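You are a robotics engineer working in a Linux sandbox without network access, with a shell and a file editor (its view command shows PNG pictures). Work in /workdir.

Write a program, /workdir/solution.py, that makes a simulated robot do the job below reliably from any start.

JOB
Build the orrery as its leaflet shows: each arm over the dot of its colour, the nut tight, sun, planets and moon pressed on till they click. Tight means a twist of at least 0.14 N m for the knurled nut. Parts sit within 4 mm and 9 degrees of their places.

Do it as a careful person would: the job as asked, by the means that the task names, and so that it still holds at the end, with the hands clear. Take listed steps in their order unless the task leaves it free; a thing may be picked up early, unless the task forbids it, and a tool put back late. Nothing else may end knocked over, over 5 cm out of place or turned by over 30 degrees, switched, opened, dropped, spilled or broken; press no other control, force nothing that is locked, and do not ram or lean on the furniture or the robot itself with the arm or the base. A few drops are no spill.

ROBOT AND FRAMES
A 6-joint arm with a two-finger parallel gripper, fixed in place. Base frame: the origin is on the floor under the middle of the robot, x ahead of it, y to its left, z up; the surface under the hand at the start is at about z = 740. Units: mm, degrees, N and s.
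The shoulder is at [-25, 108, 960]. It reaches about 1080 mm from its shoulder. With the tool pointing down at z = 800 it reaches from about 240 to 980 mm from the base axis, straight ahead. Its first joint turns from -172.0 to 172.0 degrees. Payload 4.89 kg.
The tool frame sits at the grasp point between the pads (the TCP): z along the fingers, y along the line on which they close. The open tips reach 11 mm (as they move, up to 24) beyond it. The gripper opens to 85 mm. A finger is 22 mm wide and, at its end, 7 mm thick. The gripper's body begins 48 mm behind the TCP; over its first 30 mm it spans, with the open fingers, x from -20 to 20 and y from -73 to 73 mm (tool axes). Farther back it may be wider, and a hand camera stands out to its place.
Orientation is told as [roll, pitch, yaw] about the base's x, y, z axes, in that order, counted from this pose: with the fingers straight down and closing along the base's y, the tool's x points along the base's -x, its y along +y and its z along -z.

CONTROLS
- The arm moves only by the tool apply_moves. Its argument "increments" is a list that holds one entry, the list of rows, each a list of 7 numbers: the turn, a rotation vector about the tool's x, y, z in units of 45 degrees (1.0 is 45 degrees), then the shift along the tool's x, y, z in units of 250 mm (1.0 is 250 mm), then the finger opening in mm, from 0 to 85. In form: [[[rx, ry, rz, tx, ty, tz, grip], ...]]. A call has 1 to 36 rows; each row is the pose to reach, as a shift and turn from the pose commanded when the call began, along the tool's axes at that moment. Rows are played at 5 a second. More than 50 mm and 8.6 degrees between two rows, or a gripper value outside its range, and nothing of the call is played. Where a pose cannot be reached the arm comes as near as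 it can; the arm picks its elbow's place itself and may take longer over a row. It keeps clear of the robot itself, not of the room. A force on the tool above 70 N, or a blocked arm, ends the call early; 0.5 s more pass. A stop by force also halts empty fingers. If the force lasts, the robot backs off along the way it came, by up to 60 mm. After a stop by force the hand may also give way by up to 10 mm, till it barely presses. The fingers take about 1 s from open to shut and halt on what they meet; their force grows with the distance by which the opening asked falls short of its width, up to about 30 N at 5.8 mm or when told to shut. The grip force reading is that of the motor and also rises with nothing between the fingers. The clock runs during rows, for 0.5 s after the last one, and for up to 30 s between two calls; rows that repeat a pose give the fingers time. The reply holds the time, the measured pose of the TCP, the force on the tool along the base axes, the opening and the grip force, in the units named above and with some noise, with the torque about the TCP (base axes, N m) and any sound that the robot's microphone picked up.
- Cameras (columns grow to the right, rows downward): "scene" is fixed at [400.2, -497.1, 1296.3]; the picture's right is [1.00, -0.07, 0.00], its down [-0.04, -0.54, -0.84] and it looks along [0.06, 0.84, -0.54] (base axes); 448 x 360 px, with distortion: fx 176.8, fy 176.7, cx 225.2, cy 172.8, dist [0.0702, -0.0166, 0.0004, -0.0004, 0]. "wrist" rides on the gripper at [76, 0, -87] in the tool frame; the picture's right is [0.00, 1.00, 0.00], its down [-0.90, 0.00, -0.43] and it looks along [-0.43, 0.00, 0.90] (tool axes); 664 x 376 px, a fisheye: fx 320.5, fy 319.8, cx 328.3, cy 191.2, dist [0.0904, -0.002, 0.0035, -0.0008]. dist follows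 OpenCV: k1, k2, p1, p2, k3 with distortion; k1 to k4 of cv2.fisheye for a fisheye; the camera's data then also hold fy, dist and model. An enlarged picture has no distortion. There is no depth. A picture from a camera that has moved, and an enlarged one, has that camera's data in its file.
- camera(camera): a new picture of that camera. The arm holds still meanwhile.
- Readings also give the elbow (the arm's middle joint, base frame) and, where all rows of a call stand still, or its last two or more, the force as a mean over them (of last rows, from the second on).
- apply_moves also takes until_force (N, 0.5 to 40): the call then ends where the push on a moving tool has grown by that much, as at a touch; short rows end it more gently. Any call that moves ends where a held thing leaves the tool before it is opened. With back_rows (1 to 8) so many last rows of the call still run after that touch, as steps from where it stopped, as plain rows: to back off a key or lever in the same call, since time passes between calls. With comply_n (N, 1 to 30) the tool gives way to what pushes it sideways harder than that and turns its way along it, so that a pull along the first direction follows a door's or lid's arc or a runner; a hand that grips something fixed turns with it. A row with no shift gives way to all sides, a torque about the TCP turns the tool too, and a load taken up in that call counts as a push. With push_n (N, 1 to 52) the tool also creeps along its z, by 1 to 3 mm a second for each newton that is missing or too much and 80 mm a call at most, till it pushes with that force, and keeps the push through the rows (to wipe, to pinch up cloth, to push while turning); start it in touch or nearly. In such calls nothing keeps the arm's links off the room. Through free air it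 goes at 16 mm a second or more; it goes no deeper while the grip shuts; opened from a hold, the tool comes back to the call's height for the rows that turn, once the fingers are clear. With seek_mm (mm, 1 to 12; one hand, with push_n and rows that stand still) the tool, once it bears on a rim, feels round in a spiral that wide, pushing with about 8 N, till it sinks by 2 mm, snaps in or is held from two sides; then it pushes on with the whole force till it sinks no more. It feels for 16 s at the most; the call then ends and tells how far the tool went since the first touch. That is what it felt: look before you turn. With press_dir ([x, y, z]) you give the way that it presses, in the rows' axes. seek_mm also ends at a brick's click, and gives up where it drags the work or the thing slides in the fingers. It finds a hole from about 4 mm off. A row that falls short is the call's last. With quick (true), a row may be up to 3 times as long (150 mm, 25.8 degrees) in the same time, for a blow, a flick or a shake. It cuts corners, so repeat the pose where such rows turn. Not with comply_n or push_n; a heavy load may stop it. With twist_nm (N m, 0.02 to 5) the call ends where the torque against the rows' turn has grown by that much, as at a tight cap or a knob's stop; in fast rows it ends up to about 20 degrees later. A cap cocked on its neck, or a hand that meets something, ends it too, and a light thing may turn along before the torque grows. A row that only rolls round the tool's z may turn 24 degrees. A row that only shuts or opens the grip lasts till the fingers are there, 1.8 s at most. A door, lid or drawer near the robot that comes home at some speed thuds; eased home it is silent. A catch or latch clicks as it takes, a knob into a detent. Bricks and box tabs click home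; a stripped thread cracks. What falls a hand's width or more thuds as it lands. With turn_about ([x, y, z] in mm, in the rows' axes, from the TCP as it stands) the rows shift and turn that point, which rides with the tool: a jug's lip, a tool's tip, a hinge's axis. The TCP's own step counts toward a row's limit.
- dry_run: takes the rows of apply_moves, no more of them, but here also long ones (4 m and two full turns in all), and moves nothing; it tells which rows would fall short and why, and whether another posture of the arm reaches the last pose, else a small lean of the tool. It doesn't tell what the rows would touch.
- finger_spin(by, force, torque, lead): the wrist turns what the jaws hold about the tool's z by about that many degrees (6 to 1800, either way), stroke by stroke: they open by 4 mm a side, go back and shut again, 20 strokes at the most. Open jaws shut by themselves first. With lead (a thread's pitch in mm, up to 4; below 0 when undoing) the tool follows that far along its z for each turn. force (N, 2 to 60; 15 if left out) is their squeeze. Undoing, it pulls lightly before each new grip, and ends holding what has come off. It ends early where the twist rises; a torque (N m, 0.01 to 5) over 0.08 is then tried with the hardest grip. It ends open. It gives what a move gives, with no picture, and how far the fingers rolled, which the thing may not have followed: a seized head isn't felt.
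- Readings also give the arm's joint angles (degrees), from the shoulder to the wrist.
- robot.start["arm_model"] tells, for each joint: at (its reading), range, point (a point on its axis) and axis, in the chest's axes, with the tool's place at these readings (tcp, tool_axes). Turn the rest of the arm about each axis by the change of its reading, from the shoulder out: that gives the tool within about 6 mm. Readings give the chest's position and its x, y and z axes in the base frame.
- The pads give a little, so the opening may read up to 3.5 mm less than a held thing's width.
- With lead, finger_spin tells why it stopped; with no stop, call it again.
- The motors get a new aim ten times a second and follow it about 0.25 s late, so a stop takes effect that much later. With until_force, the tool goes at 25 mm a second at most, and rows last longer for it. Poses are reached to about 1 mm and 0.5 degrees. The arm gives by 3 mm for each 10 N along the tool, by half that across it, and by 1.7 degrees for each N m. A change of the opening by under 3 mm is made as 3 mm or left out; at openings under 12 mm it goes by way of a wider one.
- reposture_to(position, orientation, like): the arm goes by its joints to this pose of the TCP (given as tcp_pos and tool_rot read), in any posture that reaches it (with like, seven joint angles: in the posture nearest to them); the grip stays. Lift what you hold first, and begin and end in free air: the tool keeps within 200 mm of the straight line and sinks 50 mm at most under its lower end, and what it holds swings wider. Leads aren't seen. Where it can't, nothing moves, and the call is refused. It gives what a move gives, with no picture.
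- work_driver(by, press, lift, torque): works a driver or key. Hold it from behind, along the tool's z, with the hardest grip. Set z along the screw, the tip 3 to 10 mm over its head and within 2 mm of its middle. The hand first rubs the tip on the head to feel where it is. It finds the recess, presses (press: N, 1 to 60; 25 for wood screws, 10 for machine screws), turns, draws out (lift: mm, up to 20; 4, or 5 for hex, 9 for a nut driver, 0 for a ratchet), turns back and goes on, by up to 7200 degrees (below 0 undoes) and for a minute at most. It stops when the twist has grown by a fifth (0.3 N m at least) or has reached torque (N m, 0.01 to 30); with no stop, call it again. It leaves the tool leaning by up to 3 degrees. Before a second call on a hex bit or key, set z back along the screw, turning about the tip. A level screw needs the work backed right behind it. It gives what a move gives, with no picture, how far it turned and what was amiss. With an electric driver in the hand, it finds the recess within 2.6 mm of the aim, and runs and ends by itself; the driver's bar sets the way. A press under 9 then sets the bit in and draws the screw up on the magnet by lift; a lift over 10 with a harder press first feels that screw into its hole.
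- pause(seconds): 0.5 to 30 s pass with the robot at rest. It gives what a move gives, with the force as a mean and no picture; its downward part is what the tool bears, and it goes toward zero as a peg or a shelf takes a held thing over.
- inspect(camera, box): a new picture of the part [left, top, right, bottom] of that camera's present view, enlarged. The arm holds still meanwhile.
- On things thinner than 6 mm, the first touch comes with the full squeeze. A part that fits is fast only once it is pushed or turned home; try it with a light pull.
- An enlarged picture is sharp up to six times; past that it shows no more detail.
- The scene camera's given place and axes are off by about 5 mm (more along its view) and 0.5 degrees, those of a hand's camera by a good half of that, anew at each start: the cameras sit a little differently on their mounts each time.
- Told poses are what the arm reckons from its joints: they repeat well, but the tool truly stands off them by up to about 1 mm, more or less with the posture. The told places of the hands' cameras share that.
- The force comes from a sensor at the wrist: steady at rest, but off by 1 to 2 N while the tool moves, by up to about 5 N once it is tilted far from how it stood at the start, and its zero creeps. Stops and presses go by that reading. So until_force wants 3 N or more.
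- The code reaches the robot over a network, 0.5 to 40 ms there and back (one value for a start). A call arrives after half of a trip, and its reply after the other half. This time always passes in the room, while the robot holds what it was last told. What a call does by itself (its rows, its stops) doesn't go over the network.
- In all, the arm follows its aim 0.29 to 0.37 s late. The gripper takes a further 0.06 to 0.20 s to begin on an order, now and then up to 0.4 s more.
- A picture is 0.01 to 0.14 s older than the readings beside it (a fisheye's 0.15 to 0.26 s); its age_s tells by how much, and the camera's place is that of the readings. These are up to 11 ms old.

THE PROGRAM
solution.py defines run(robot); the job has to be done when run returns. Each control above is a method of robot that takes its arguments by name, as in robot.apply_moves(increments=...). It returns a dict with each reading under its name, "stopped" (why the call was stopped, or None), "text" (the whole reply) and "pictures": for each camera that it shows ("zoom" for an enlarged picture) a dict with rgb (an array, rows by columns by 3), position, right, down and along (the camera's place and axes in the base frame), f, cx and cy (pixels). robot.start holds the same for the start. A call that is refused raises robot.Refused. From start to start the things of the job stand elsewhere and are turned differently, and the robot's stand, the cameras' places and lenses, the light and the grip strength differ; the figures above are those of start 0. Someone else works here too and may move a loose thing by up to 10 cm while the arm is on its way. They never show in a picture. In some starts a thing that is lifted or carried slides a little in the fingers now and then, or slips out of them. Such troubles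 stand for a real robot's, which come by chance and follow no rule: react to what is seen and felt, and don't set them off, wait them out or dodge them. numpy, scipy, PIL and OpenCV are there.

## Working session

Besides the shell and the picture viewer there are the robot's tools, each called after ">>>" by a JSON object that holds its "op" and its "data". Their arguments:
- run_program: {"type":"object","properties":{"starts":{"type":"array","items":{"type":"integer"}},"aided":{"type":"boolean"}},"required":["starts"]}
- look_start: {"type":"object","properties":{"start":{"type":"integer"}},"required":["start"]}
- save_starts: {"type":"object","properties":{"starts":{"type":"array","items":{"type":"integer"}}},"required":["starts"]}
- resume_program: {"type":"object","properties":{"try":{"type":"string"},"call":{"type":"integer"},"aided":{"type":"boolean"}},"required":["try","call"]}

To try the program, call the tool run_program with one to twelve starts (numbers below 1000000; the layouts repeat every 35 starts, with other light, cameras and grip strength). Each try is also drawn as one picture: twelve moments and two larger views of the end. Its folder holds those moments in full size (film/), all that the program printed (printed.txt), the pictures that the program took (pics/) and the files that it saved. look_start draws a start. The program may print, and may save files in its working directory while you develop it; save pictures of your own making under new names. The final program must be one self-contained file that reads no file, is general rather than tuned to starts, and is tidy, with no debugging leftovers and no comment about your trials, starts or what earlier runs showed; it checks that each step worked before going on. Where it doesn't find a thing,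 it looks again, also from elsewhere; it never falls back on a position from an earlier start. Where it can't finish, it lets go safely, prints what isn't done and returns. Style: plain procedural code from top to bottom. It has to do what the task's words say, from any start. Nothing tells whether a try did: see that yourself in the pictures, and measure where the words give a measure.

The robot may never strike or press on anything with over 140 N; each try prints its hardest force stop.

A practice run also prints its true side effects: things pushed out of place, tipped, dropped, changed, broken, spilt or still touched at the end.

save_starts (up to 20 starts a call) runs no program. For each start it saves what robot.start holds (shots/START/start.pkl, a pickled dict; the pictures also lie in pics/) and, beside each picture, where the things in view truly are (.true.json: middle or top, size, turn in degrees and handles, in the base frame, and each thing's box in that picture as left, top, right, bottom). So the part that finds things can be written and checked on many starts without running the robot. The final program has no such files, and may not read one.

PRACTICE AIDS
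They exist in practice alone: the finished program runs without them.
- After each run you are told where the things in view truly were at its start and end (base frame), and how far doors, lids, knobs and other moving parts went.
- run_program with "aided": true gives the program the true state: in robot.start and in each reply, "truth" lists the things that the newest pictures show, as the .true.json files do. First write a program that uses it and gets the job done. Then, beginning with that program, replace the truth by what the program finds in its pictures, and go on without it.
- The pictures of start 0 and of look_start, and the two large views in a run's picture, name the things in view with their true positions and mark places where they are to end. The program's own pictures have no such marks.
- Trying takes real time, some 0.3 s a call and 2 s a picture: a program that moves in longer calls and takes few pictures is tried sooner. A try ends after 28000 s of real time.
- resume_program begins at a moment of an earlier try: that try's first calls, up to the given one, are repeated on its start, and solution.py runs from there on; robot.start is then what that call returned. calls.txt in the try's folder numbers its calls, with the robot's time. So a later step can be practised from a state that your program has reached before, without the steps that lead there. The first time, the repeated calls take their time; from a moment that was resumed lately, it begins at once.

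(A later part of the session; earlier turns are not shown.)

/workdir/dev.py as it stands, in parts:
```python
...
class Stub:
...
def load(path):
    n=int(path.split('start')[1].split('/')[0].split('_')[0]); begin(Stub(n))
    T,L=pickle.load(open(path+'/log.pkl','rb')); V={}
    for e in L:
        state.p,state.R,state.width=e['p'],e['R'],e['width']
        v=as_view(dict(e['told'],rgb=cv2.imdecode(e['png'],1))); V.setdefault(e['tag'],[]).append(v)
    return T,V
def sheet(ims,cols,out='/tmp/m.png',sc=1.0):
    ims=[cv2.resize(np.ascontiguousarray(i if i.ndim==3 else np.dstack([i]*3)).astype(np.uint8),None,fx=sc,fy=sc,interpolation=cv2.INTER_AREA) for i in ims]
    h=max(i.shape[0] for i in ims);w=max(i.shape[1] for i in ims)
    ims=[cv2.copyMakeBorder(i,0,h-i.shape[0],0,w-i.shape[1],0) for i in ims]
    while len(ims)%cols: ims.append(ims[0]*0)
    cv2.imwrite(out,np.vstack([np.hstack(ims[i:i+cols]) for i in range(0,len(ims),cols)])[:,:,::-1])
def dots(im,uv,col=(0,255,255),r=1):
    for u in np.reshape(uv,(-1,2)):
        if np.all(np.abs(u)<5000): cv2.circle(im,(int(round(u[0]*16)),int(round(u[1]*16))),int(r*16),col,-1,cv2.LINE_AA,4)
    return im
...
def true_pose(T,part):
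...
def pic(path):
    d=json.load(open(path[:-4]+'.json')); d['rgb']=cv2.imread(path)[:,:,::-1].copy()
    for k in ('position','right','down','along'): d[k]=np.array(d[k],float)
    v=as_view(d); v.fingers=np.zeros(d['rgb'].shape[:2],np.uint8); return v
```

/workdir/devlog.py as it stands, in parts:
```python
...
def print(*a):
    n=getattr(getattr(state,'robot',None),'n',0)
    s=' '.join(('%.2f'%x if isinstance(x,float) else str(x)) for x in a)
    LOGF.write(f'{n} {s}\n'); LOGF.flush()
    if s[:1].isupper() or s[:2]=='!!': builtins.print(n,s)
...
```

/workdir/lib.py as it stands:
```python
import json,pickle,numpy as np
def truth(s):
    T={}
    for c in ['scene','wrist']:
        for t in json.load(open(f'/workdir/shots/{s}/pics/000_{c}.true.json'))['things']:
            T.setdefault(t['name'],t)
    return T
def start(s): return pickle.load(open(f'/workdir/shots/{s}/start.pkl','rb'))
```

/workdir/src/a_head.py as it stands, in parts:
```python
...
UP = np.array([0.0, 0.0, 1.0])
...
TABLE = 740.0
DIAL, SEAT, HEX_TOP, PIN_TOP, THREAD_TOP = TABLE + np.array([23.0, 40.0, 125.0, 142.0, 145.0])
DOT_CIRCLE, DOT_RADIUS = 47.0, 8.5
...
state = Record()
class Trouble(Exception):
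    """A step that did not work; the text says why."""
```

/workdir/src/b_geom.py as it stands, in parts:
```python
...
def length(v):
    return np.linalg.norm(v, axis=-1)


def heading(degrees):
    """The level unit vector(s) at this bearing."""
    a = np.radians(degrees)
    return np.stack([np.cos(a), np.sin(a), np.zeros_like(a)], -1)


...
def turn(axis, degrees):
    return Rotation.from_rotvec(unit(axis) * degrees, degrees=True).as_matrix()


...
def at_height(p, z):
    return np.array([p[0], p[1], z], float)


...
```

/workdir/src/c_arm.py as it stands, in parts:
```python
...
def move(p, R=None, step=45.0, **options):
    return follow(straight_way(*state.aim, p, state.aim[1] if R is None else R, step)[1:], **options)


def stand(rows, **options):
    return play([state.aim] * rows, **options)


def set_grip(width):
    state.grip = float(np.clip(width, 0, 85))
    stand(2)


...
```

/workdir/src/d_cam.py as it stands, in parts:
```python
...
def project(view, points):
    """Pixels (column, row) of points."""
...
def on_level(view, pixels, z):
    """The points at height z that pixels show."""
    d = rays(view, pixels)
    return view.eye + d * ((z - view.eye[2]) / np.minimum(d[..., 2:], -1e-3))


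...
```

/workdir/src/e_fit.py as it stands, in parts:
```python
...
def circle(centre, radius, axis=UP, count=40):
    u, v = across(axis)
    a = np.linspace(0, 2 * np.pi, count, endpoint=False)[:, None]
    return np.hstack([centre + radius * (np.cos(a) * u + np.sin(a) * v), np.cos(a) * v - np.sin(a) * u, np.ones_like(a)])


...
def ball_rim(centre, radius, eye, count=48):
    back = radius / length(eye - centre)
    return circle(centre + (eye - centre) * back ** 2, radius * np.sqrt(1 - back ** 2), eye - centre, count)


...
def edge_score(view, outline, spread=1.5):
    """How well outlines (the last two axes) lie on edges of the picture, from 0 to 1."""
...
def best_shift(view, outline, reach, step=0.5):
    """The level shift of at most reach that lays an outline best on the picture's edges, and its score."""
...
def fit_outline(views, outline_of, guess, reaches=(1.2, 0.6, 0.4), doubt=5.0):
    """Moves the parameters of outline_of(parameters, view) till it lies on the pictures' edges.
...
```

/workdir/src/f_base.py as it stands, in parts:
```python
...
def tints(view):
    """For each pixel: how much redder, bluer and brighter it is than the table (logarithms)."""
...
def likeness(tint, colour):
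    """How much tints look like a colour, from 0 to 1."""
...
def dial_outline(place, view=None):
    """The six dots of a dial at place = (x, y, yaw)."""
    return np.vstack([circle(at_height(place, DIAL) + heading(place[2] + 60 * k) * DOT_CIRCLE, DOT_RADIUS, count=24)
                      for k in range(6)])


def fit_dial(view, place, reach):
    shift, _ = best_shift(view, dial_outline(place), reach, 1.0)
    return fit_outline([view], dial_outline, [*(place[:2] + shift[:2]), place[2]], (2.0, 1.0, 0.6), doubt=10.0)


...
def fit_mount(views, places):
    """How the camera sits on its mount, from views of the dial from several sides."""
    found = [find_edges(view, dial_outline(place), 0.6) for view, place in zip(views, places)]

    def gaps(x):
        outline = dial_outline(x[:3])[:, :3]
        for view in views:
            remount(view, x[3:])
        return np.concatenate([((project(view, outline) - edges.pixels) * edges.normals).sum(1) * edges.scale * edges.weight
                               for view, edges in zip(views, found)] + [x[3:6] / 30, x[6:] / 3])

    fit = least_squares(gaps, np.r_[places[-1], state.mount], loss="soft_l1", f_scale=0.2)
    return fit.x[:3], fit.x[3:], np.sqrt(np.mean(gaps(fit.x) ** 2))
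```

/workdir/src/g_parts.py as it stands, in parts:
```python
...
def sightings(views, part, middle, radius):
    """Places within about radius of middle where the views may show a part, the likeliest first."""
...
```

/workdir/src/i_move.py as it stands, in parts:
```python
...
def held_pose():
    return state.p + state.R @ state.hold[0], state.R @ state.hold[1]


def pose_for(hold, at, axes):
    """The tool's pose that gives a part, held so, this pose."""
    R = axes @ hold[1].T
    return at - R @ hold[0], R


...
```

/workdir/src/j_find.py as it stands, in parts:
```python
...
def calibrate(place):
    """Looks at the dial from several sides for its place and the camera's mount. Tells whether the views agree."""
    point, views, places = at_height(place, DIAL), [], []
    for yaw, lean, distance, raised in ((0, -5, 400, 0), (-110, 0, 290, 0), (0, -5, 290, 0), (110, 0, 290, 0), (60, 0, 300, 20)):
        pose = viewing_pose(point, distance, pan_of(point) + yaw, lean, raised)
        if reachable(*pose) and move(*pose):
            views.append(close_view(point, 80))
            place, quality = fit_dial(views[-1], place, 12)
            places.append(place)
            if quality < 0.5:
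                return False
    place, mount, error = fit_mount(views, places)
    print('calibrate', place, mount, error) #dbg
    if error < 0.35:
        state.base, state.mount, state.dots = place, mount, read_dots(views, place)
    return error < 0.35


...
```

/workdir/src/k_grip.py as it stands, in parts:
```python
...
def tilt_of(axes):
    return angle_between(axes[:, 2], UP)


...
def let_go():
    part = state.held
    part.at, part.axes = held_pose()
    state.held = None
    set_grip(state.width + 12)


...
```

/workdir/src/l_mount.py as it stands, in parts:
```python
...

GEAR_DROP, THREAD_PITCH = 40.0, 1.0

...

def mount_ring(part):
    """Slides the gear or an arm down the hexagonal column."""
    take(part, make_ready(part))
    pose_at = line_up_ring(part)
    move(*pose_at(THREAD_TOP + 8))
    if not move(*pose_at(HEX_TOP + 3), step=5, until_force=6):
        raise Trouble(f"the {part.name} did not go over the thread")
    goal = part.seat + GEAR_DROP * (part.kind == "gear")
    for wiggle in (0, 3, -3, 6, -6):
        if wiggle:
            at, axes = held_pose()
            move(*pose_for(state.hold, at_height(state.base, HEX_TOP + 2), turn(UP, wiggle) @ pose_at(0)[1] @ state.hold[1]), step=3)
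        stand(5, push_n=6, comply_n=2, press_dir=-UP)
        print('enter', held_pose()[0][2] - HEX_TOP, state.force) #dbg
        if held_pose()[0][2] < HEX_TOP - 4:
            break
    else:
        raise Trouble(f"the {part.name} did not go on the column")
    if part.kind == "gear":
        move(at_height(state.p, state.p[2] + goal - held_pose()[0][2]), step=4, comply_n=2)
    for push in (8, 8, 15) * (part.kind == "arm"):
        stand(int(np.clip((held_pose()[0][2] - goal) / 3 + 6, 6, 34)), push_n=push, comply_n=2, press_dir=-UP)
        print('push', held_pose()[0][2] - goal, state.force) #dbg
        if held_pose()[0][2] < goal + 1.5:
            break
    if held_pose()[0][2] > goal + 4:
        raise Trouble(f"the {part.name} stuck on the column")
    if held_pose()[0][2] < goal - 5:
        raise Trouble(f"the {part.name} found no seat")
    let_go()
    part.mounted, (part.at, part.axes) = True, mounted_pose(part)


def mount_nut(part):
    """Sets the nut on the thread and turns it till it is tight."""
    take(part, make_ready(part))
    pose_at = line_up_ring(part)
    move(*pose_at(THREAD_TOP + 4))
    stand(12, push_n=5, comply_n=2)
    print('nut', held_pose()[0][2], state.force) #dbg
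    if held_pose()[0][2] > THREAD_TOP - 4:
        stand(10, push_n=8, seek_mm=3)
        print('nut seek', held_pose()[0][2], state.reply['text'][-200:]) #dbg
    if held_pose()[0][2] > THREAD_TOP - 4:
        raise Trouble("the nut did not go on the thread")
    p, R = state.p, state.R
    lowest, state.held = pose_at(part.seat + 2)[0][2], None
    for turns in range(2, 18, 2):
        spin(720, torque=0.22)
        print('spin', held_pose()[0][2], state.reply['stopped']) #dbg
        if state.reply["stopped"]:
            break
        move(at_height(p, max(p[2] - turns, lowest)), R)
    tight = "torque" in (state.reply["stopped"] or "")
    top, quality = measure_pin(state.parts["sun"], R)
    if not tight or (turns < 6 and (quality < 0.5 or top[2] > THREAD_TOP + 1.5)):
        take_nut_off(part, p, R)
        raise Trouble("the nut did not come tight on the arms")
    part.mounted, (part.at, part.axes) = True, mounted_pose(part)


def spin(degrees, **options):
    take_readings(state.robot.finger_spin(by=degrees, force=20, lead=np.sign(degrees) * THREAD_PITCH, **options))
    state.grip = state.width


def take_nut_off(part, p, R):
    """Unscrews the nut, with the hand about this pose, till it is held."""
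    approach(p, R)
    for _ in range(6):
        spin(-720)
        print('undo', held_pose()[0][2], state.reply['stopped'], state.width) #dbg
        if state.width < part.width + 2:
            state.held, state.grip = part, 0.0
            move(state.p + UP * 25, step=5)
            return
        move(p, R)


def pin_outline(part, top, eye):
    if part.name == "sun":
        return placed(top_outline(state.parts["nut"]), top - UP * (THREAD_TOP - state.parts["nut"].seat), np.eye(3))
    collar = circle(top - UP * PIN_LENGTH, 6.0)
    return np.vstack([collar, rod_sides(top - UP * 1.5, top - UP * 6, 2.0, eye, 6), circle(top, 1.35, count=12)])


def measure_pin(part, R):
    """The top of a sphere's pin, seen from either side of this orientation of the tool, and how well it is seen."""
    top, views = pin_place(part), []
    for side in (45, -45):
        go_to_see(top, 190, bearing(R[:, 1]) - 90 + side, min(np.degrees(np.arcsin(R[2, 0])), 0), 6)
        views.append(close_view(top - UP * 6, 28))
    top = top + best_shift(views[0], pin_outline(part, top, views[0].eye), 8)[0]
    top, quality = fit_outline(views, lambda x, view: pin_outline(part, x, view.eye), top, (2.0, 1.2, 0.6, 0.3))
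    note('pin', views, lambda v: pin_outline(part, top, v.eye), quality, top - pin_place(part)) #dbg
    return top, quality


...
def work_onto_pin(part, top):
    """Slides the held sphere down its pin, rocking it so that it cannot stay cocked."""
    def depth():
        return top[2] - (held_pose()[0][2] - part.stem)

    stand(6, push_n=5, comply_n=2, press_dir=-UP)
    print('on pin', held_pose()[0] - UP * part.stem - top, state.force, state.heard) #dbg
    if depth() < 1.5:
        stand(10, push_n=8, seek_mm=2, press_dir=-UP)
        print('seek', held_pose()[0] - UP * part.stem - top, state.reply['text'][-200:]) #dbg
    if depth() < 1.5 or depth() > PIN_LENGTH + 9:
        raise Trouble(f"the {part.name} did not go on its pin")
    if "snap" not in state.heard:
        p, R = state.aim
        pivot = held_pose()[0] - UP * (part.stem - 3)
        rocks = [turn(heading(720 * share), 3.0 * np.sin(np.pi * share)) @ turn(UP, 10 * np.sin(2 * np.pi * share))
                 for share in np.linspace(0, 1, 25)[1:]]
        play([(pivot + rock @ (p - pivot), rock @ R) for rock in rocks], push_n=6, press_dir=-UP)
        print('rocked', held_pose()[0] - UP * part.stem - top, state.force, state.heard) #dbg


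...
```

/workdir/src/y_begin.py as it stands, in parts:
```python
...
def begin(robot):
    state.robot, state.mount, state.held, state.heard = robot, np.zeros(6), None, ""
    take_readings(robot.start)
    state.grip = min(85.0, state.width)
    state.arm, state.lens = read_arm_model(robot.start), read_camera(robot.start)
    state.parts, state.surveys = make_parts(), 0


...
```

```bash
cd /workdir && python - <<'E'
import re
def sub(f,a,b):
    s=open(f).read(); assert s.count(a)==1,(f,a,s.count(a)); open(f,'w').write(s.replace(a,b))
sub('src/f_base.py','''    """The six dots of a dial at place = (x, y, yaw)."""
    return np.vstack([circle(at_height(place, DIAL) + heading(place[2] + 60 * k) * DOT_CIRCLE, DOT_RADIUS, count=24)
                      for k in range(6)])''','''    """The six dots of a dial at place = (x, y, yaw). A fourth number tells how much higher than it is the dial seems."""
    middle = at_height(place, DIAL + sum(place[3:]))
    return np.vstack([circle(middle + heading(place[2] + 60 * k) * DOT_CIRCLE, DOT_RADIUS, count=24) for k in range(6)])''')
sub('src/f_base.py','[*(place[:2] + shift[:2]), place[2]], (2.0, 1.0, 0.6)','[*(place[:2] + shift[:2]), *place[2:]], (2.5, 1.5, 1.0, 0.6)')
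sub('src/f_base.py','np.r_[places[-1], state.mount]','np.r_[places[-1][:3], state.mount]')
sub('src/j_find.py','place, quality = fit_dial(views[-1], place, 12)','place, quality = fit_dial(views[-1], np.r_[place[:3], 0.0], 12)')
E
cat > ed.py <<'E'
def sub(f,a,b):
    f='/workdir/src/'+f
    s=open(f).read(); assert s.count(a)==1,(f,a,s.count(a)); open(f,'w').write(s.replace(a,b))
E
cat > t_cal.py <<'E'
from dev import *
import os
for n in (1,11,22,0,13,6,24,2):
    begin(Stub(n)); T=truth(n); b=T['orrery base']
    fs=sorted(glob.glob(f'runs/022_start{n}/pics/*_zoom.png'))[:5]
    for f in fs:
        u=pic(f)
        if length(on_level(u,u.centre,DIAL)[:2]-b['centre'][:2])>60: continue
        p0=np.r_[b['centre'][:2],b['yaw']]+[5,-4,1.5]
        print(n,f[-12:],fit_dial(u,p0,12)[1].round(2),[np.round(x,2) for x in fit_dial(u,np.r_[p0,0],12)][1],fit_dial(u,np.r_[p0,0],12)[0]-np.r_[b['centre'][:2],b['yaw'],0])
E
python t_cal.py; grep -h calibrate runs/022_*/log.txt
```

```text
1 006_zoom.png 0.24 0.89 [1.86 0.04 0.06 7.43]
1 012_zoom.png 0.21 0.89 [ 1.67 -0.08  0.04  7.2 ]
1 028_zoom.png 0.22 0.89 [ 1.46 -0.03  0.02  7.68]
1 037_zoom.png 0.2 0.9 [ 1.4  -0.05  0.01  7.91]
1 043_zoom.png 0.22 0.9 [ 1.24 -0.23  0.03  7.54]
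11 006_zoom.png 0.42 0.9 [-4.24  1.91  0.21  3.53]
11 012_zoom.png 0.4 0.91 [-4.16  1.99  0.21  3.78]
11 026_zoom.png 0.4 0.92 [-4.17  1.76  0.22  3.85]
11 032_zoom.png 0.49 0.93 [-4.37  1.41  0.23  2.93]
11 034_zoom.png 0.27 0.85 [2.06 2.93 0.24 4.76]
22 018_zoom.png 0.31 0.94 [1.5  2.41 0.31 5.69]
22 024_zoom.png 0.28 0.96 [1.51 2.56 0.32 5.75]
22 031_zoom.png 0.24 0.96 [1.38 2.27 0.33 6.51]
22 037_zoom.png 0.25 0.96 [1.72 2.67 0.3  6.01]
0 006_zoom.png 0.87 0.89 [-1.04  0.85 -0.34 -0.3 ]
0 008_zoom.png 0.88 0.88 [ 0.02 -0.21 -0.35  0.04]
0 011_zoom.png 0.9 0.9 [-0.04  0.39 -0.4  -0.41]
0 013_zoom.png 0.95 0.94 [-0.45  0.23 -0.42 -0.04]
13 006_zoom.png 0.9 0.92 [ 5.61  0.01 -0.01  0.62]
13 008_zoom.png 0.9 0.97 [-0.5  -5.58  0.05  0.59]
13 011_zoom.png 0.87 0.91 [ 5.95 -0.05 -0.07  0.54]
13 013_zoom.png 0.86 0.88 [-2.27  4.1  -0.05  0.15]
6 006_zoom.png 0.97 1.0 [ 1.78 -1.72 -0.35 -0.98]
6 008_zoom.png 0.58 0.92 [-1.91  0.2  -0.29 -1.69]
6 011_zoom.png 0.83 0.98 [ 1.83 -1.35 -0.38 -1.27]
6 013_zoom.png 0.77 0.99 [ 2.1   2.8  -0.32 -1.4 ]
24 006_zoom.png 0.79 0.88 [ 1.41 -1.5  -0.18  1.28]
24 008_zoom.png 0.83 0.93 [-0.95  0.52 -0.13  1.  ]
24 011_zoom.png 0.79 0.87 [ 0.84 -1.42 -0.22  0.85]
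24 013_zoom.png 0.78 0.9 [ 2.08  1.18 -0.15  1.13]
2 006_zoom.png 0.82 0.94 [-1.08  3.27  0.38 -1.33]
2 008_zoom.png 0.67 1.0 [ 2.78  0.33  0.35 -1.8 ]
2 011_zoom.png 0.62 0.94 [-0.99  3.04  0.28 -1.71]
2 013_zoom.png 0.59 0.89 [-2.07 -1.3   0.3  -1.7 ]
13 calibrate [775.8 249.1  25.7] [ 1.9 -1.9 -0.3 -0.3 -0.4 -0.1] 0.13
13 calibrate [698.5 266.3  11.2] [ 1.2 -5.1 -1.9 -0.1  0.  -0.2] 0.15
13 calibrate [614.9 311.4  14.9] [-2.   0.6 -1.8  0.1 -0.1  0.4] 0.11
13 calibrate [721.6 205.2  14.9] [ 1.1  1.2  1.   0.3  0.1 -0.1] 0.11
13 calibrate [754.5 292.8  48.9] [ 1.8  0.2 -1.1 -0.   0.1 -0.2] 0.11
```

```bash
cd /workdir && grep -hE " (nut|spin|undo|nut seek) " runs/022_start{0,2,13,6}/log.txt runs/019_*/log.txt | grep -v "survey\|ready\|take\|see\|plan\|set down" | cut -c1-130 | head -50; grep -hE " (enter|push) " runs/022_start{0,6}/log.txt | cut -c1-80 | head -50; python -c "
from lib import *
print(set(round(truth(n)['orrery base']['foot_top_z'][0],0) for n in range(35)))"
```

```text
473 nut 868.85 [-0.5  0.2  0.4]
474 spin 866.66 None
476 spin 864.25 None
478 spin 862.56 the twist at the wrist rose to the torque asked for
615 nut 868.84 [-1.  -0.9  0.6]
616 spin 867.44 None
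618 spin 865.54 None
620 spin 864.54 the twist at the wrist rose to the torque asked for
513 nut 869.89 [-0.2  1.6  0.2]
514 spin 866.29 None
516 spin 866.71 None
518 spin 864.10 None
520 spin 864.49 the twist at the wrist rose to the torque asked for
413 nut 877.45 [ 0.3 -0.3  0.4]
414 spin 878.95 the grip shut on nothing
421 undo 880.15 None 12.80
422 Nut: the nut is no longer in the fingers.
438 nut 868.44 [-0.9  0.5  1. ]
439 spin 866.64 None
441 spin 865.04 None
443 spin 863.04 the twist at the wrist rose to the torque asked for
460 nut 868.87 [-1.1 -0.7  0.7]
461 spin 868.47 None
463 spin 867.27 None
465 spin 866.97 None
467 spin 867.27 the twist at the wrist rose to the torque asked for
467 Nut: the nut did not come tight on the arms.
336 enter -9.13 [-0.2  0.1 -1.3]
354 enter -3.57 [ 0.5  0.6 -0.1]
356 enter -9.74 [-0.   0.7 -0.4]
357 push 0.37 [-0.3  0.6  0.7]
376 enter -8.95 [ 1.2  1.  -0.5]
377 push -0.20 [0.8 0.6 1.8]
396 enter -10.54 [-0.1  0.4 -0.6]
397 push -0.30 [-0.4  0.8  2.1]
415 enter -9.40 [-0.7  0.1 -0.2]
416 push -0.20 [-0.9  0.7  2.3]
434 enter -7.76 [-0.6 -0.3  0.2]
435 push 0.03 [-1.1 -0.7  3.4]
454 enter -9.71 [-0.7 -0.4 -0.3]
455 push -0.58 [-2.4 -0.8  5.3]
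261 enter -11.08 [ 1.  -0.3 -1.9]
281 enter -4.89 [-0.3  0.3 -0.2]
282 push 20.28 [-0.8  0.6  0.3]
283 push -0.82 [-0.7  0.7  0.3]
301 enter -1.68 [0.5 0.3 0.5]
303 enter -2.98 [0.7 0.4 0.4]
305 enter -4.68 [0.6 0.2 0.5]
306 push 27.64 [0.6 0.5 0.9]
307 push 8.54 [1.1 0.4 0.9]
308 push -0.60 [-0.4  0.2  8.5]
327 enter -9.44 [ 0.7 -1.1 -0.5]
328 push 0.14 [-0.5 -1.5  1.1]
347 enter -5.70 [0.4 0.  0.1]
348 push 4.70 [ 0.4 -0.2  0.5]
349 push 0.20 [-0.2  0.2  4.2]
368 enter -1.57 [0.6 0.2 1.1]
370 enter -4.11 [ 0.6 -0.1  0.5]
371 push 5.09 [0.5 0.2 0.8]
372 push -0.31 [-0.3  0.   3.8]
391 enter -1.93 [ 0.3 -0.3  0.7]
393 enter -7.43 [ 0.1 -0.4  0.1]
394 push -0.23 [-0.8  0.3  3.5]
{740.0}
```

```bash
cd /workdir && awk '$1>=410 && $1<=520' runs/022_start6/log.txt | cut -c1-150 | head -40; sed -n '411,416p;438,445p' runs/022_start6/calls.txt | cut -c1-220
```

```text
410 see held 0.96 [-0.5 -0.4 -0.6] [0.1 0.4 0. ]
411 see dial again 0.82 [ 0.4 -0.4 -0. ]
413 nut 877.45 [ 0.3 -0.3  0.4]
414 !! the grip shut on nothing [753.9, 292.0, 905.2] 5.50
414 spin 878.95 the grip shut on nothing
418 see pin 0.44 [0.8 1.5 1.8]
421 undo 880.15 None 12.80
422 Nut: the nut is no longer in the fingers.
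430 see nut 0.19 [727.8 252.  740.2] 0.00
430 see nut 0.12 [779.2 320.5 741.1] 0.00
430 see nut not there [753.9 292.1 740. ]
440 see nut not there [849.9 372.1 740. ]
446 see nut 0.12 [788.  154.6 741.4] 0.00
446 see nut not there [804.9 144.1 740. ]
452 see nut not there [679.4 432.  740. ]
456 see nut not there [400.4 362.  740. ]
487 survey nut None
487 survey black planet [550.4 233.  757.3]
487 survey green planet [694.4  65.  760. ]
487 survey moon [766.4 487.  756.4]
487 survey blue planet [670.4 125.  760.5]
487 survey red planet [610.4 195.  758.2]
487 survey orange planet [730.4 111.  764.5]
487 survey purple planet [796.4 151.  760.9]
487 survey sun [720.4   5.  767.2]
492 see nut 0.15 [165.4 497.8 740. ] 0.00
492 see nut not there [209.4 461.  740. ]
497 see nut 0.23 [219.1 549.8 739.7] 0.00
497 see nut 0.20 [220.2 485.6 739.9] 0.00
497 see nut not there [265.4 509.  740. ]
501 see nut 0.18 [ 910.4 -107.9  740.9] 0.00
501 see nut not there [ 908.4 -118.   740. ]
507 see nut 0.15 [800.9 146.8 741.6] 0.00
507 see nut not there [795.4 147.  740. ]
507 Nut: the nut is not to be seen.
512 see nut not there [209.4 461.  740. ]
517 see nut 0.25 [217.6 548.5 739.3] 0.00
517 see nut not there [265.4 509.  740. ]
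411 938.0 s inspect
412 939.3 s apply_moves
413 942.4 s apply_moves
414 964.0 s finger_spin
415 965.7 s apply_moves
416 965.7 s inspect
438 1069.1 s apply_moves
439 1071.8 s apply_moves
440 1071.9 s inspect
441 1074.8 s apply_moves
442 1076.0 s apply_moves
443 1076.1 s inspect
444 1082.8 s apply_moves
445 1084.1 s apply_moves
```

```bash
cd /workdir && python - <<'E'
from ed import sub
sub('l_mount.py','''def mount_ring(part):''','''def sink(push, enough, rows=6):
    """Pushes the held part down till it is lower than enough or sinks no more. Gives its height."""
    for _ in range(12):
        start = held_pose()[0][2]
        stand(rows, push_n=push, comply_n=2, press_dir=-UP)
        print('sink', push, held_pose()[0][2] - enough, state.force) #dbg
        if not enough < held_pose()[0][2] < start - 0.6:
            break
    return held_pose()[0][2]


def mount_ring(part):''')
sub('l_mount.py','''    for wiggle in (0, 3, -3, 6, -6):
        if wiggle:
            at, axes = held_pose()
            move(*pose_for(state.hold, at_height(state.base, HEX_TOP + 2), turn(UP, wiggle) @ pose_at(0)[1] @ state.hold[1]), step=3)
        stand(5, push_n=6, comply_n=2, press_dir=-UP)
        print('enter', held_pose()[0][2] - HEX_TOP, state.force) #dbg
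        if held_pose()[0][2] < HEX_TOP - 4:
            break
    else:
        raise Trouble(f"the {part.name} did not go on the column")
''','''    p, R = pose_at(HEX_TOP + 2)
    for shift in 1.2 * heading(np.array([0, 180, 90, 270, 0])):
        if sink(7, HEX_TOP - 6, 5) < HEX_TOP - 3:
            break
        move(p + shift, R, step=3)
    else:
        raise Trouble(f"the {part.name} did not go on the column")
''')
sub('l_mount.py','''    for push in (8, 8, 15) * (part.kind == "arm"):
        stand(int(np.clip((held_pose()[0][2] - goal) / 3 + 6, 6, 34)), push_n=push, comply_n=2, press_dir=-UP)
        print('push', held_pose()[0][2] - goal, state.force) #dbg
        if held_pose()[0][2] < goal + 1.5:
            break
''','''    elif sink(8, goal + 1, int(np.clip((held_pose()[0][2] - goal) / 3 + 6, 6, 34))) > goal + 1.5:
        sink(15, goal + 1)
''')
sub('l_mount.py','''    stand(12, push_n=5, comply_n=2)
    print('nut', held_pose()[0][2], state.force) #dbg
    if held_pose()[0][2] > THREAD_TOP - 4:
        stand(10, push_n=8, seek_mm=3)
        print('nut seek', held_pose()[0][2], state.reply['text'][-200:]) #dbg
    if held_pose()[0][2] > THREAD_TOP - 4:
        raise Trouble("the nut did not go on the thread")
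    p, R = state.p, state.R
    lowest, state.held = pose_at(part.seat + 2)[0][2], None
    for turns in range(2, 18, 2):
        spin(720, torque=0.22)
        print('spin', held_pose()[0][2], state.reply['stopped']) #dbg
        if state.reply["stopped"]:
            break
        move(at_height(p, max(p[2] - turns, lowest)), R)
''','''    if sink(5, THREAD_START + 1, 12) > THREAD_TOP - 4:
        stand(10, push_n=8, seek_mm=3)
        print('nut seek', held_pose()[0][2], state.reply['text'][-200:]) #dbg
        if sink(5, THREAD_START + 1, 12) > THREAD_TOP - 4:
            raise Trouble("the nut did not go on the thread")
    let_go()
    p, R = pose_at(THREAD_START)
    for turns in range(2, 18, 2):
        move(*pose_at(max(THREAD_START + 2 - turns, part.seat + 2)))
        spin(720, torque=0.22)
        print('spin', held_pose()[0][2], state.reply['stopped']) #dbg
        if state.reply["stopped"]:
            break
''')
sub('l_mount.py','GEAR_DROP, THREAD_PITCH = 40.0, 1.0','GEAR_DROP, THREAD_PITCH, THREAD_START = 40.0, 1.0, TABLE + 129')
sub('l_mount.py','''        if state.width < part.width + 2:
            state.held''','''        if abs(state.width - part.width + 1) < 3:
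            state.held''')
sub('l_mount.py','''            return
        move(p, R)
''','''            return
        set_grip(part.width + 10)
        move(p, R)
''')
sub('l_mount.py','''    top = top + best_shift(views[0], pin_outline(part, top, views[0].eye), 8)[0]
    top, quality = fit_outline(views, lambda x, view: pin_outline(part, x, view.eye), top, (2.0, 1.2, 0.6, 0.3))
''','''    starts = [start + best_shift(views[0], pin_outline(part, start, views[0].eye), 8)[0] for start in top + np.outer([0, -2.5, -5, 2.5], UP)]
    top, quality = max((fit_outline(views, lambda x, view: pin_outline(part, x, view.eye), start, (2.0, 1.2, 0.6, 0.3))
                        for start in starts), key=lambda fit: fit[1])
''')
E
grep -hE " (on pin|seek|rocked) " runs/022_start{0,2,13}/log.txt | cut -c1-100; grep -h "see pin" runs/022_start{0,2,13}/log.txt | cut -c1-60 | tr '\n' ';'
```

```text
499 on pin [ 0.5 -0.2 -3.5] [-0.8 -0.3  2.7] 
500 rocked [ 0.4 -0.2 -9.1] [-0.1 -1.2  6.6] 
524 on pin [-1.2  0.9 -8.6] [-1.2  0.7  0.8] 
525 rocked [-1.1  0.9 -9.5] [-4.2  2.9  6.6] 
550 on pin [ 0.4 -0.4 -9.4] [-0.3 -0.   0.1] 
551 rocked [  1.    0.4 -12.9] [0.6 0.6 6.2] 
598 on pin [ 0.5 -0.4 -6.1] [-0.2 -0.   0.3] 
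599 rocked [ 0.8  0.5 -9.3] [1.3 1.7 5.7] 
623 on pin [-0.7 -0.1 -8.3] [-0.3  0.1 -0.1] 
624 rocked [ -1.3  -0.5 -15.4] [-4.6 -2.2  5.9] 
652 on pin [ 0.4 -0.4 -9. ] [-0.  -0.1  0.1] 
653 rocked [  1.2  -0.8 -12.4] [ 2.6 -2.3  5.2] 
678 on pin [-0.4  0.8 -8.9] [-1.4  0.2  0.3] 
679 rocked [ -0.7   2.1 -12.2] [-1.2  5.8  5.1] 
704 on pin [-0.1 -0.1 -8.8] [-0.4  0.4 -0.2] 
705 rocked [ 0.1  0.3 -8.9] [-0.3 -0.1  3.7] 
640 on pin [ 0.6 -0.8  4.1] [-0.  -2.1  4.1] 
641 seek [ 0.1 -2.  -1.2] ion: [0.1, 0.1, 960.0]
679 on pin [-0.5 -0.  -6.9] [ 0.4 -1.4  0.3] 
680 rocked [  0.2  -0.6 -12.5] [-1.2 -1.3  6.5] 
704 on pin [  0.3   0.2 -10.4] [ 0.2 -0.7 -0.3] 
705 rocked [ -0.1   1.1 -11.8] [-1.5  2.1  5.8] 
728 on pin [ -0.3   0.  -10.3] [ 1.3 -0.6 -0.1] 
729 rocked [  1.4   0.  -15.4] [ 3.3 -0.1  4.7] 
753 on pin [ 0.  -0.2 -7.2] [ 0.8 -0.8  0. ] 
754 rocked [  1.3   0.3 -10.2] [2.8 0.  5.2] 
780 on pin [-0.   0.2 -8. ] [ 0.1 -1.1 -0.1] 
781 rocked [ -2.2  -0.2 -14.6] [-6.5 -2.5  6.2] 
808 on pin [ 0.7 -0.6 -9.3] [ 0.7 -1.  -0.2] 
809 rocked [  1.6  -1.5 -13. ] [ 5.2 -5.6  6.4] 
835 on pin [-0.1 -0.4 -4.1] [ 0.5 -1.5  0.6] 
836 rocked [  0.1   1.3 -12.6] [1.6 4.  5.6] 
862 on pin [ 0.4  0.4 -7.2] [ 0.  -0.7 -0.1] 
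863 rocked [ 0.4  0.4 -9.3] [0.3 0.1 5. ] 
540 on pin [ 0.3 -0.1 -8.8] [ 0.8 -0.3  0.3] 
541 rocked [ 0.1 -0.3 -9.7] [ 0.7 -2.   5.7] 
565 on pin [ -0.8   0.5 -10. ] [-0.3  0.4 -0.3] 
566 rocked [ -0.7   1.  -11. ] [-1.4  2.7  5.6] 
592 on pin [ -0.2   0.2 -10.9] [1.  0.1 0.2] 
593 rocked [  1.    0.5 -15.3] [5.1 1.2 5.2] 
617 on pin [ 0.7  0.1 -9. ] [ 0.4 -0.2  0.8] 
618 rocked [ 0.8  0.7 -9.4] [2.2 0.2 5.8] 
642 on pin [-1.4  0.5 -8.2] [-0.9 -0.6  0.4] 
643 rocked [ -1.4  -0.5 -13.8] [-4.  -0.9  6.3] 
673 on pin [  0.8  -0.7 -10. ] [ 0.8 -1.2 -0. ] 
674 rocked [  1.   -1.  -12.3] [ 3.  -2.7  4.8] 
698 on pin [  0.7   1.2 -10. ] [0.4 0.8 0.3] 
699 rocked [  1.1   2.5 -12.8] [1.1 4.8 5.6] 
728 on pin [ 0.4  0.3 -8. ] [-0.8  0.4  0.9] 
729 rocked [ 0.2  0.1 -7.9] [-1.6  0.4  5.4] 
482 see pin 0.89 [ 0.2  0.4 -0. ];494 see pin 0.95 [-2.8  0.2 -1.6];520 see pin 0.96 [ 0.4  0.  -1.2];545 see pin 0.95 [ 0.8  0.3 -1.4];572 see pin 0.48 [-2.7 -2.5 -0.5];593 see pin 0.93 [-2.6 -1.  -3.7];619 see pin 0.98 [1.4 0.3 2. ];647 see pin 0.98 [ 0.  -0.1 -1.4];674 see pin 0.91 [ 2.7 -0.4  0. ];700 see pin 0.90 [0.  0.1 0. ];624 see pin 0.90 [0.1 0.1 0.2];636 see pin 0.98 [-3.2  1.   0.2];675 see pin 0.99 [-0.7  0.1 -0.1];700 see pin 0.96 [ 0.2 -0.1 -0.1];724 see pin 0.98 [-0.4  2.2  0.2];748 see pin 0.92 [-3.2  0.6 -2.4];776 see pin 0.85 [1.7 0.3 3.1];804 see pin 0.98 [ 1.   0.7 -0.4];831 see pin 0.90 [ 1.7 -0.8  1.4];858 see pin 0.88 [ 0.2 -0.   0.8];524 see pin 0.79 [-0.5  0.9 -0.9];536 see pin 0.73 [-4.8  2.6 -1.5];560 see pin 0.99 [ 0.1  1.3 -2.1];588 see pin 0.97 [-0.2  0.5 -1.6];612 see pin 0.90 [-3.3  0.  -4. ];638 see pin 0.69 [1.6 1.1 0.2];668 see pin 0.99 [ 0.   0.2 -2.5];693 see pin 0.92 [ 0.7  0.6 -2.2];723 see pin 0.66 [-0.2  0.7 -1.6];
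```

```bash
cd /workdir && grep -n "def sink\|THREAD_START" src/l_mount.py | head; python - <<'E'
from ed import sub
sub('l_mount.py','''    stand(6, push_n=5, comply_n=2, press_dir=-UP)
''','''    sink(5, top[2] + part.stem - 3)
''')
E
grep -h "orange planet" runs/022_start{0,2}/log.txt | cut -c1-110 | head -40; grep -h "see held" runs/022_start{0,2,13}/log.txt | awk '{print}' | cut -c1-75 | tail -60 | tr '\n' ';' | sed 's/see held//g; s/  */ /g'
```

```text
76:GEAR_DROP, THREAD_PITCH, THREAD_START = 40.0, 1.0, TABLE + 129
108:def sink(push, enough, rows=6):
151:    if sink(5, THREAD_START + 1, 12) > THREAD_TOP - 4:
154:        if sink(5, THREAD_START + 1, 12) > THREAD_TOP - 4:
157:    p, R = pose_at(THREAD_START)
159:        move(*pose_at(max(THREAD_START + 2 - turns, part.seat + 2)))
44 survey orange planet [881.8  -0.9 753.5]
74 see orange planet 0.33 [881.1   2.1 759.5] 70.20
74 see orange planet 0.13 [831.1  40.7 764. ] 0.00
74 see orange planet not there [881.8  -0.9 753.5]
82 see orange planet 0.18 [998.1 -48.2 750.2] 85.95
82 see orange planet 0.33 [1016.8  -37.7  745.8] 96.99
82 see orange planet not there [962.8 -13.9 776.5]
86 see orange planet 0.25 [1004.4  -35.6  753.9] 76.12
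86 see orange planet 0.18 [989.8 -27.  781.9] 57.41
86 see orange planet not there [977.8 -26.9 764.5]
90 see orange planet 0.33 [881.1   2.2 759.2] 86.96
90 see orange planet 0.14 [832.7  44.8 766.9] 0.00
90 see orange planet not there [881.8  -0.9 753.5]
94 see orange planet 0.27 [771.4 237.7 764.6] 0.00
94 see orange planet not there [771.8 243.1 776.5]
125 survey orange planet [883.8  -2.9 753.5]
130 see orange planet 0.74 [882.8  -2.3 765.2] 77.24
130 ready? orange planet lying 19.8 5.1
130 take orange planet cost 5.1 lean 0 41.00 [877.7   0.8 780.9]
134 set down orange planet cost 0.5 [847.8  81.1 754.4]
143 see orange planet 0.99 [846.4  80.8 754. ] 77.00
143 ready? orange planet lying 0.4 1000.0
143 take orange planet cost 0.4 lean 39 41.00 [842.5  88.2 767.4]
147 set down orange planet cost 0.4 [847.8  81.1 764.6]
157 see orange planet 1.00 [847.2  81.5 763.8] 0.00
157 ready? orange planet  0.1 1000.0
639 see orange planet 0.91 [847.8  81.3 764.7] 0.00
639 ready? orange planet  0.1 1000.0
639 take orange planet cost 0.1 lean 0 41.00 [847.8  81.3 780.4]
643 mount plan orange planet 0.06
44 survey orange planet [756.9 121.4 753.5]
60 see orange planet 0.57 [755.7 121.7 759.7] 66.23
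60 see orange planet 0.27 [840.2  64.5 737.9] 108.54
60 see orange planet not there [756.9 121.4 753.5]
70 see orange planet 0.42 [757.6 123.4 757.6] 55.08
70 see orange planet 0.31 [825.4  51.9 739.8] 109.16
70 see orange planet not there [757.9 121.4 753.5]
74 see orange planet 0.48 [756.  122.9 759.1] 94.65
74 see orange planet 0.33 [730.4 118.6 784.5] 109.89
74 see orange planet not there [747.9 128.4 764.5]
548 0.92 [ 1.5 0.1 -0.8] [ 0.7 -0.6 0. ];577 1.00 [ 1. -0. -0.] [ 0.1 0.2 -0. ];596 1.00 [ 0.1 -0.1 1.5] [ 0.2 0.2 -0. ];621 0.98 [0.4 0.3 0.5] [-0. -0.3 -0. ];650 0.97 [ 0.9 -0.1 1.1] [-0.4 -0.1 -0. ];676 0.97 [0.2 0.2 0.7] [-1.2 -0.1 0.8];702 0.95 [ 0.1 -0.3 0.2] [ 0.1 -0.1 0. ];156 1.00 [-0.4 0.2 0.4] [-0. 0. 0.];188 1.00 [-0.4 0.2 0.6] [ 0.5 1.5 -0.8];221 0.95 [ 0.3 -0.1 0.6] [-0.6 2.7 1.1];241 0.98 [0.2 0.2 0.5] [ 0.2 1.3 -0.4];293 1.00 [-0.5 0.1 0.8] [ 0.3 1.2 -0.6];325 1.00 [-0.6 -0. 0.8] [-0.2 1.6 0.4];457 0.98 [-0. -0.6 0.4] [-0.1 0.3 0.2];477 0.99 [-0.4 -0.1 0.6] [-0.2 0.1 0.1];495 0.97 [-0.4 -0.5 0.3] [-0.1 -0.3 0.4];515 1.00 [ 0.3 0.3 -0.3] [ 0.1 0.9 -0.1];534 1.00 [-0.2 -0.2 -0.4] [-0.1 0.3 -0. ];553 0.98 [-0.2 -0.5 -0. ] [-0.3 -0.6 1.4];573 1.00 [-0.8 -0.1 -0.5] [ 0. 0.1 -0.4];592 0.98 [-0.1 -0.1 -0.6] [ 0. 0.2 -0.1];612 1.00 [ 0.2 -0.1 -0.7] [0.1 0.4 0. ];638 0.95 [ 5.9 -0.1 -8.2] [-0.7 -8.1 -0.1];644 0.79 [-2.2 -0.2 2.8] [-0.9 3.9 -0.2];677 0.95 [-1.5 -0.1 1.2] [-0.3 0.7 -0.2];702 1.00 [-1.5 0.2 1.4] [-0.4 0.2 -0. ];726 0.91 [-0.2 0.4 0.5] [-0.1 -0.5 -0. ];751 1.00 [-0.9 0.2 1.4] [-0.2 0.2 0. ];778 0.98 [0.4 0.1 0.4] [ 0.7 -0.4 0. ];806 0.95 [-0. 0.6 -0.7] [ 0.7 -0. 0. ];833 0.95 [-0.4 0.1 0.4] [ 0.2 -1.2 0.1];860 0.97 [-0.5 -0.4 0.2] [-0.1 -0.1 -0. ];70 1.00 [1.8 0.6 0. ] [ 0.1 -0.2 -0.1];109 0.90 [ 1.7 -0.1 0.4] [-0.4 -0.5 0.6];141 0.98 [2.2 0.1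 0.9] [-0.1 0.2 0.2];173 0.54 [-5.6 0.1 -4. ] [ 0.8 7.6 -1.8];193 0.68 [ 3.4 0.2 -0. ] [-1.3 -9.2 1.7];237 0.88 [1.9 0.1 1.2] [-1. 2.9 2. ];268 0.98 [ 1.9 -0. 0.3] [-0.4 -0.1 0.7];286 0.47 [ 5.8 0.6 -1.7] [ 0. -20.6 -0. ];304 0.66 [3.3 0.5 1.6] [ 2.2 -19. -1.5];323 1.00 [-0.1 0.7 0.8] [ 0.2 -0.2 -0.2];345 0.96 [ 1.1 0.2 -0.1] [ 0.2 -0.3 0. ];363 0.74 [ 4.7 -1.2 -3.3] [8.5 3.9 1.1];378 1.00 [-1.6 1.8 4. ] [-6.5 7.3 -0.6];393 0.98 [ 1.5 0.6 -0.1] [ 0.5 -0.1 -0. ];412 1.00 [ 1.3 -0.4 0.2] [ 0.3 -0. 0. ];432 0.98 [1.6 0.4 0.1] [ 0.2 -0.2 -0.1];451 1.00 [1.6 0.6 0.1] [0. 0. 0.5];471 1.00 [ 0.4 0.7 -0.4] [ 0.6 -0. 1.3];491 1.00 [0.4 0.7 0.2] [ 0.3 0.1 -0.7];510 0.98 [ 0.6 -0. 0.3] [ 0.4 -0.1 0. ];538 0.90 [0.9 1. 0.3] [ 0.3 -0.4 0. ];563 1.00 [0.2 0.5 1. ] [ 1.1 -0.1 0. ];590 0.91 [-0.5 0. 1.9] [-0.6 0.1 0. ];615 0.98 [0. 0.2 0.6] [-0.6 0.1 0. ];640 0.96 [ 0.2 0.5 -0.3] [ 0.3 -0.6 0. ];671 1.00 [0.6 1.1 0.5] [ 0.5 -0.1 0. ];696 0.98 [-0.1 0.5 1. ] [ 1.2 -1. 0. ];726 0.97 [0.1 0.8 0.6] [ 1.2 0.1 -0. ];
```

```bash
cd /workdir && ls runs/022_start2/*.pkl runs/022_start0/*.pkl; cat > t_ball.py <<'E'
from dev import *
import re
def restore(run):
    n=int(run.split('start')[1]); begin(Stub(n))
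    ck=sorted(glob.glob(run+'/ck*.pkl'),key=lambda f:int(re.findall(r'ck(\d+)',f)[0]))[0]
    vars(state).update(pickle.load(open(ck,'rb'))); return n
def views_before(run,call,k=2):
    fs=[f for f in sorted(glob.glob(run+'/pics/*_zoom.png'),key=lambda f:int(f.split('/')[-1].split('_')[0])) if int(f.split('/')[-1].split('_')[0])<=call]
    return [pic(f) for f in fs[-k:]]
if __name__=='__main__':
    ims=[]
    for run,call in (('runs/022_start2',60),('runs/022_start0',74)):
        n=restore(run); part=state.parts['orange planet']; at,axes=true_pose(truth(n),part); V=views_before(run,call)
        print(at,tilt_of(axes),[edge_score(v,ball_rim(at,15,v.eye)) for v in V])
        x,q=fit_outline(V,lambda x,view: ball_rim(x,15,view.eye),at,(2,1,.5),10.); print(x,q)
        for v in V:
            u=project(v,at).astype(int); im=dots(v.rgb.copy(),project(v,ball_rim(x,15,v.eye)[:,:3]),r=0.8); h=110
            ims+=[im[max(u[1]-h,0):u[1]+h,max(u[0]-h,0):u[0]+h],(255*likeness(tints(v),'orange'))[max(u[1]-h,0):u[1]+h,max(u[0]-h,0):u[0]+h]]
    sheet(ims,4,sc=1.0)
E
python t_ball.py
```

```text
runs/022_start0/ck45.pkl
runs/022_start0/ck482.pkl
runs/022_start2/ck45.pkl
runs/022_start2/ck624.pkl
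[756.34 122.76 766.06] 77.0 [np.float64(0.0), np.float64(0.6720831519679019)]
[756.63 121.56 764.62] 0.975
[883.42  -2.92 766.06] 77.0 [np.float64(0.0), np.float64(0.0)]
[883.42  -2.92 766.06] 0.0Traceback (most recent call last):
  File "/workdir/t_ball.py", line 19, in <module>
    sheet(ims,4,sc=1.0)
    ~~~~~^^^^^^^^^^^^^^
  File "/workdir/dev.py", line 16, in sheet
    ims=[cv2.resize(np.ascontiguousarray(i if i.ndim==3 else np.dstack([i]*3)).astype(np.uint8),None,fx=sc,fy=sc,interpolation=cv2.INTER_AREA) for i in ims]
         ~~~~~~~~~~^^^^^^^^^^^^^^^^^^^^^^^^^^^^^^^^^^^^^^^^^^^^^^^^^^^^^^^^^^^^^^^^^^^^^^^^^^^^^^^^^^^^^^^^^^^^^^^^^^^^^^^^^^^^^^^^^^^^^^^^^^^
cv2.error: OpenCV(4.12.0) /io/opencv/modules/imgproc/src/resize.cpp:4208: error: (-215:Assertion failed) !ssize.empty() in function 'resize'
```

View /tmp/m.png

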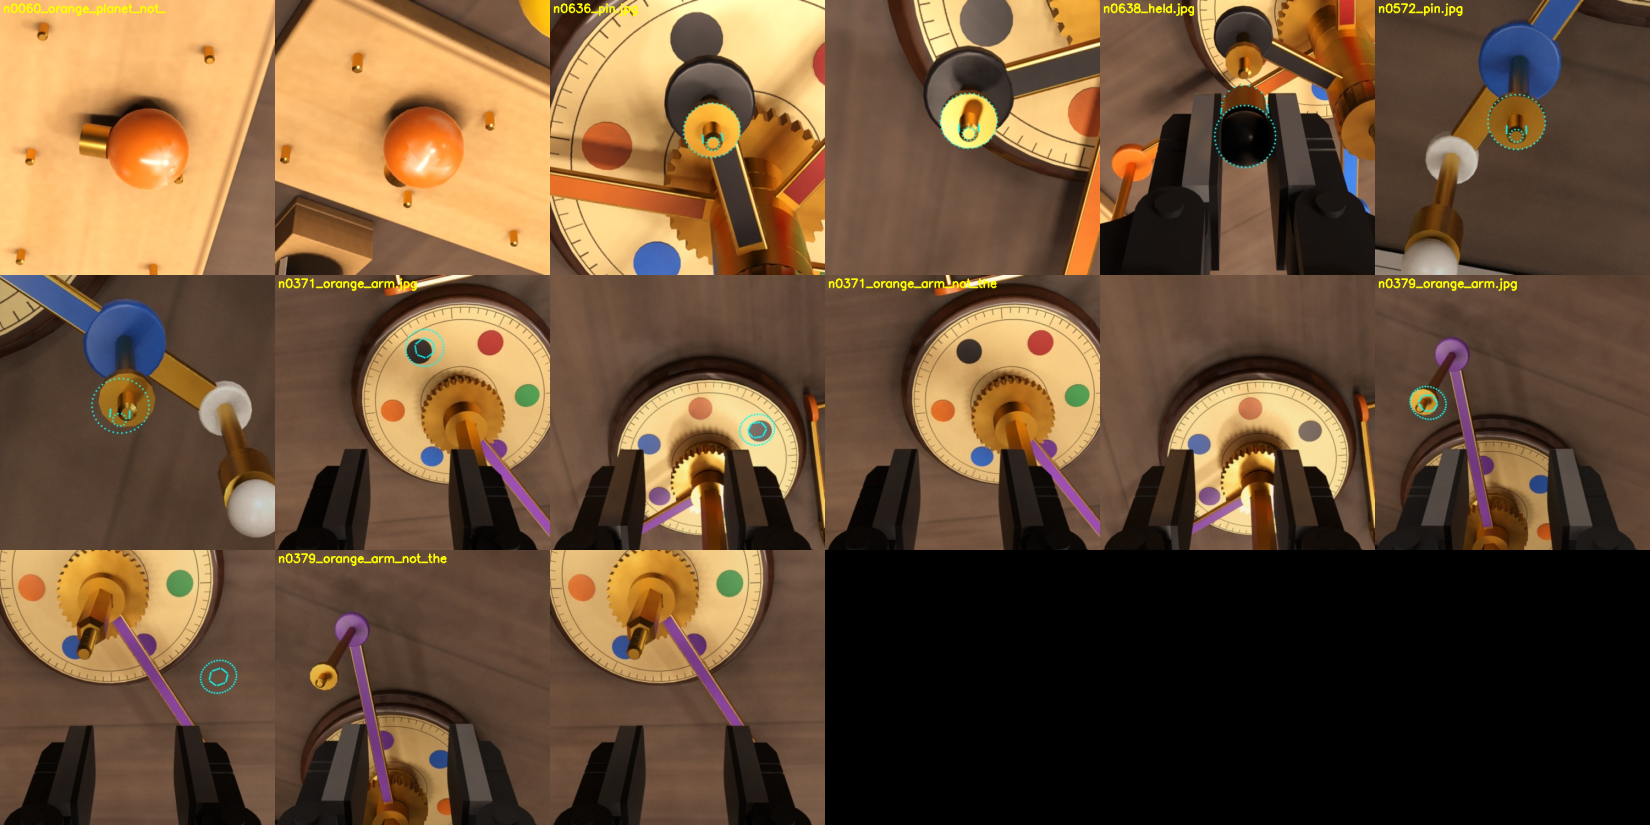

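```bash
cd /workdir && ls runs/022_start2/pics | grep png | tr '\n' ' ' | cut -c1-900; echo; ls runs/022_start2/pics | wc -l; sed -n '54,62p' runs/022_start2/calls.txt
```

```text
000_scene.png 000_wrist.png 003_wrist.png 006_zoom.png 008_zoom.png 011_zoom.png 013_zoom.png 016_zoom.png 020_wrist.png 021_zoom.png 023_wrist.png 024_zoom.png 026_wrist.png 027_zoom.png 030_wrist.png 031_zoom.png 033_wrist.png 034_zoom.png 037_wrist.png 038_zoom.png 040_wrist.png 041_zoom.png 043_wrist.png 044_zoom.png 047_wrist.png 048_zoom.png 050_wrist.png 051_zoom.png 056_zoom.png 059_zoom.png 063_zoom.png 066_zoom.png 068_zoom.png 072_zoom.png 075_zoom.png 077_zoom.png 080_zoom.png 084_zoom.png 087_zoom.png 089_zoom.png 092_zoom.png 095_zoom.png 098_zoom.png 100_zoom.png 104_wrist.png 105_zoom.png 107_wrist.png 108_zoom.png 110_wrist.png 111_zoom.png 113_wrist.png 114_zoom.png 116_wrist.png 117_zoom.png 120_wrist.png 121_zoom.png 123_wrist.png 124_zoom.png 126_wrist.png 127_zoom.png 129_wrist.png 130_zoom.png 132_wrist.png 133_zoom.png 137_zoom.png 139_zoom.png 142_zoom.png 144_zo

558
54 105.9 s apply_moves
55 105.9 s inspect
56 110.9 s apply_moves
57 110.9 s inspect
58 113.8 s apply_moves
59 115.5 s apply_moves
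60 115.5 s inspect
61 119.9 s apply_moves
62 120.0 s inspect
```

```bash
cd /workdir && cat >> dev.py <<'E'
import re
def restore(run,last=False):
    n=int(run.split('start')[1]); begin(Stub(n))
    ck=sorted(glob.glob(run+'/ck*.pkl'),key=lambda f:int(re.findall(r'ck(\d+)',f)[0]))[-1 if last else 0]
    vars(state).update(pickle.load(open(ck,'rb'))); return n
def pic_calls(run):
    fs=sorted([f for f in glob.glob(run+'/pics/*.png') if '/000_' not in f],key=lambda f:int(f.split('/')[-1].split('_')[0]))
    cs=[int(l.split()[0]) for l in open(run+'/calls.txt') if l.split() and l.split()[-1] in ('inspect','camera')]
    return list(zip(cs,fs))
def views_before(run,call,k=2):
    return [pic(f) for c,f in pic_calls(run) if c<=call][-k:] if 0 else [pic(f) for f in [f for c,f in pic_calls(run) if c<=call][-k:]]
E
cat > t_ball.py <<'E'
from dev import *
ims=[]
for run,call in (('runs/022_start2',60),('runs/022_start0',74)):
    n=restore(run); part=state.parts['orange planet']; at,axes=true_pose(truth(n),part); V=views_before(run,call)
    print(at,tilt_of(axes),[edge_score(v,ball_rim(at,15,v.eye)) for v in V])
    x,q=fit_outline(V,lambda x,view: ball_rim(x,15,view.eye),at,(2,1,.5),10.); print(x,q)
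    print([(s.at,s.score) for s in sightings(V,part,at_height(at,753),50)])
    for v in V:
        u=project(v,at).astype(int); im=dots(v.rgb.copy(),project(v,ball_rim(x,15,v.eye)[:,:3]),r=1.2); h=190
        ims+=[im[max(u[1]-h,0):u[1]+h,max(u[0]-h,0):u[0]+h],(255*likeness(tints(v),'orange'))[max(u[1]-h,0):u[1]+h,max(u[0]-h,0):u[0]+h]]
sheet(ims,4,sc=0.6)
E
python t_ball.py
```

```text
[756.34 122.76 766.06] 77.0 [np.float64(0.6495535771052042), np.float64(0.5863357384999593)]
[756.32 122.66 765.53] 0.8020833333333334
[(array([758.34, 121.76, 753.5 ]), np.float32(0.51820105)), (array([805.34,  72.76, 764.5 ]), np.float32(0.51817256)), (array([782.34,  76.76, 776.5 ]), np.float32(0.32190776)), (array([733.34, 126.76, 776.5 ]), np.float32(0.27395222))]
[883.42  -2.92 766.06] 77.0 [np.float64(0.29224224885304767), np.float64(0.27970019976298016)]
[882.25  -2.74 765.26] 0.7604166666666666
[(array([883.42,   0.08, 753.5 ]), np.float32(0.42835864))]
```

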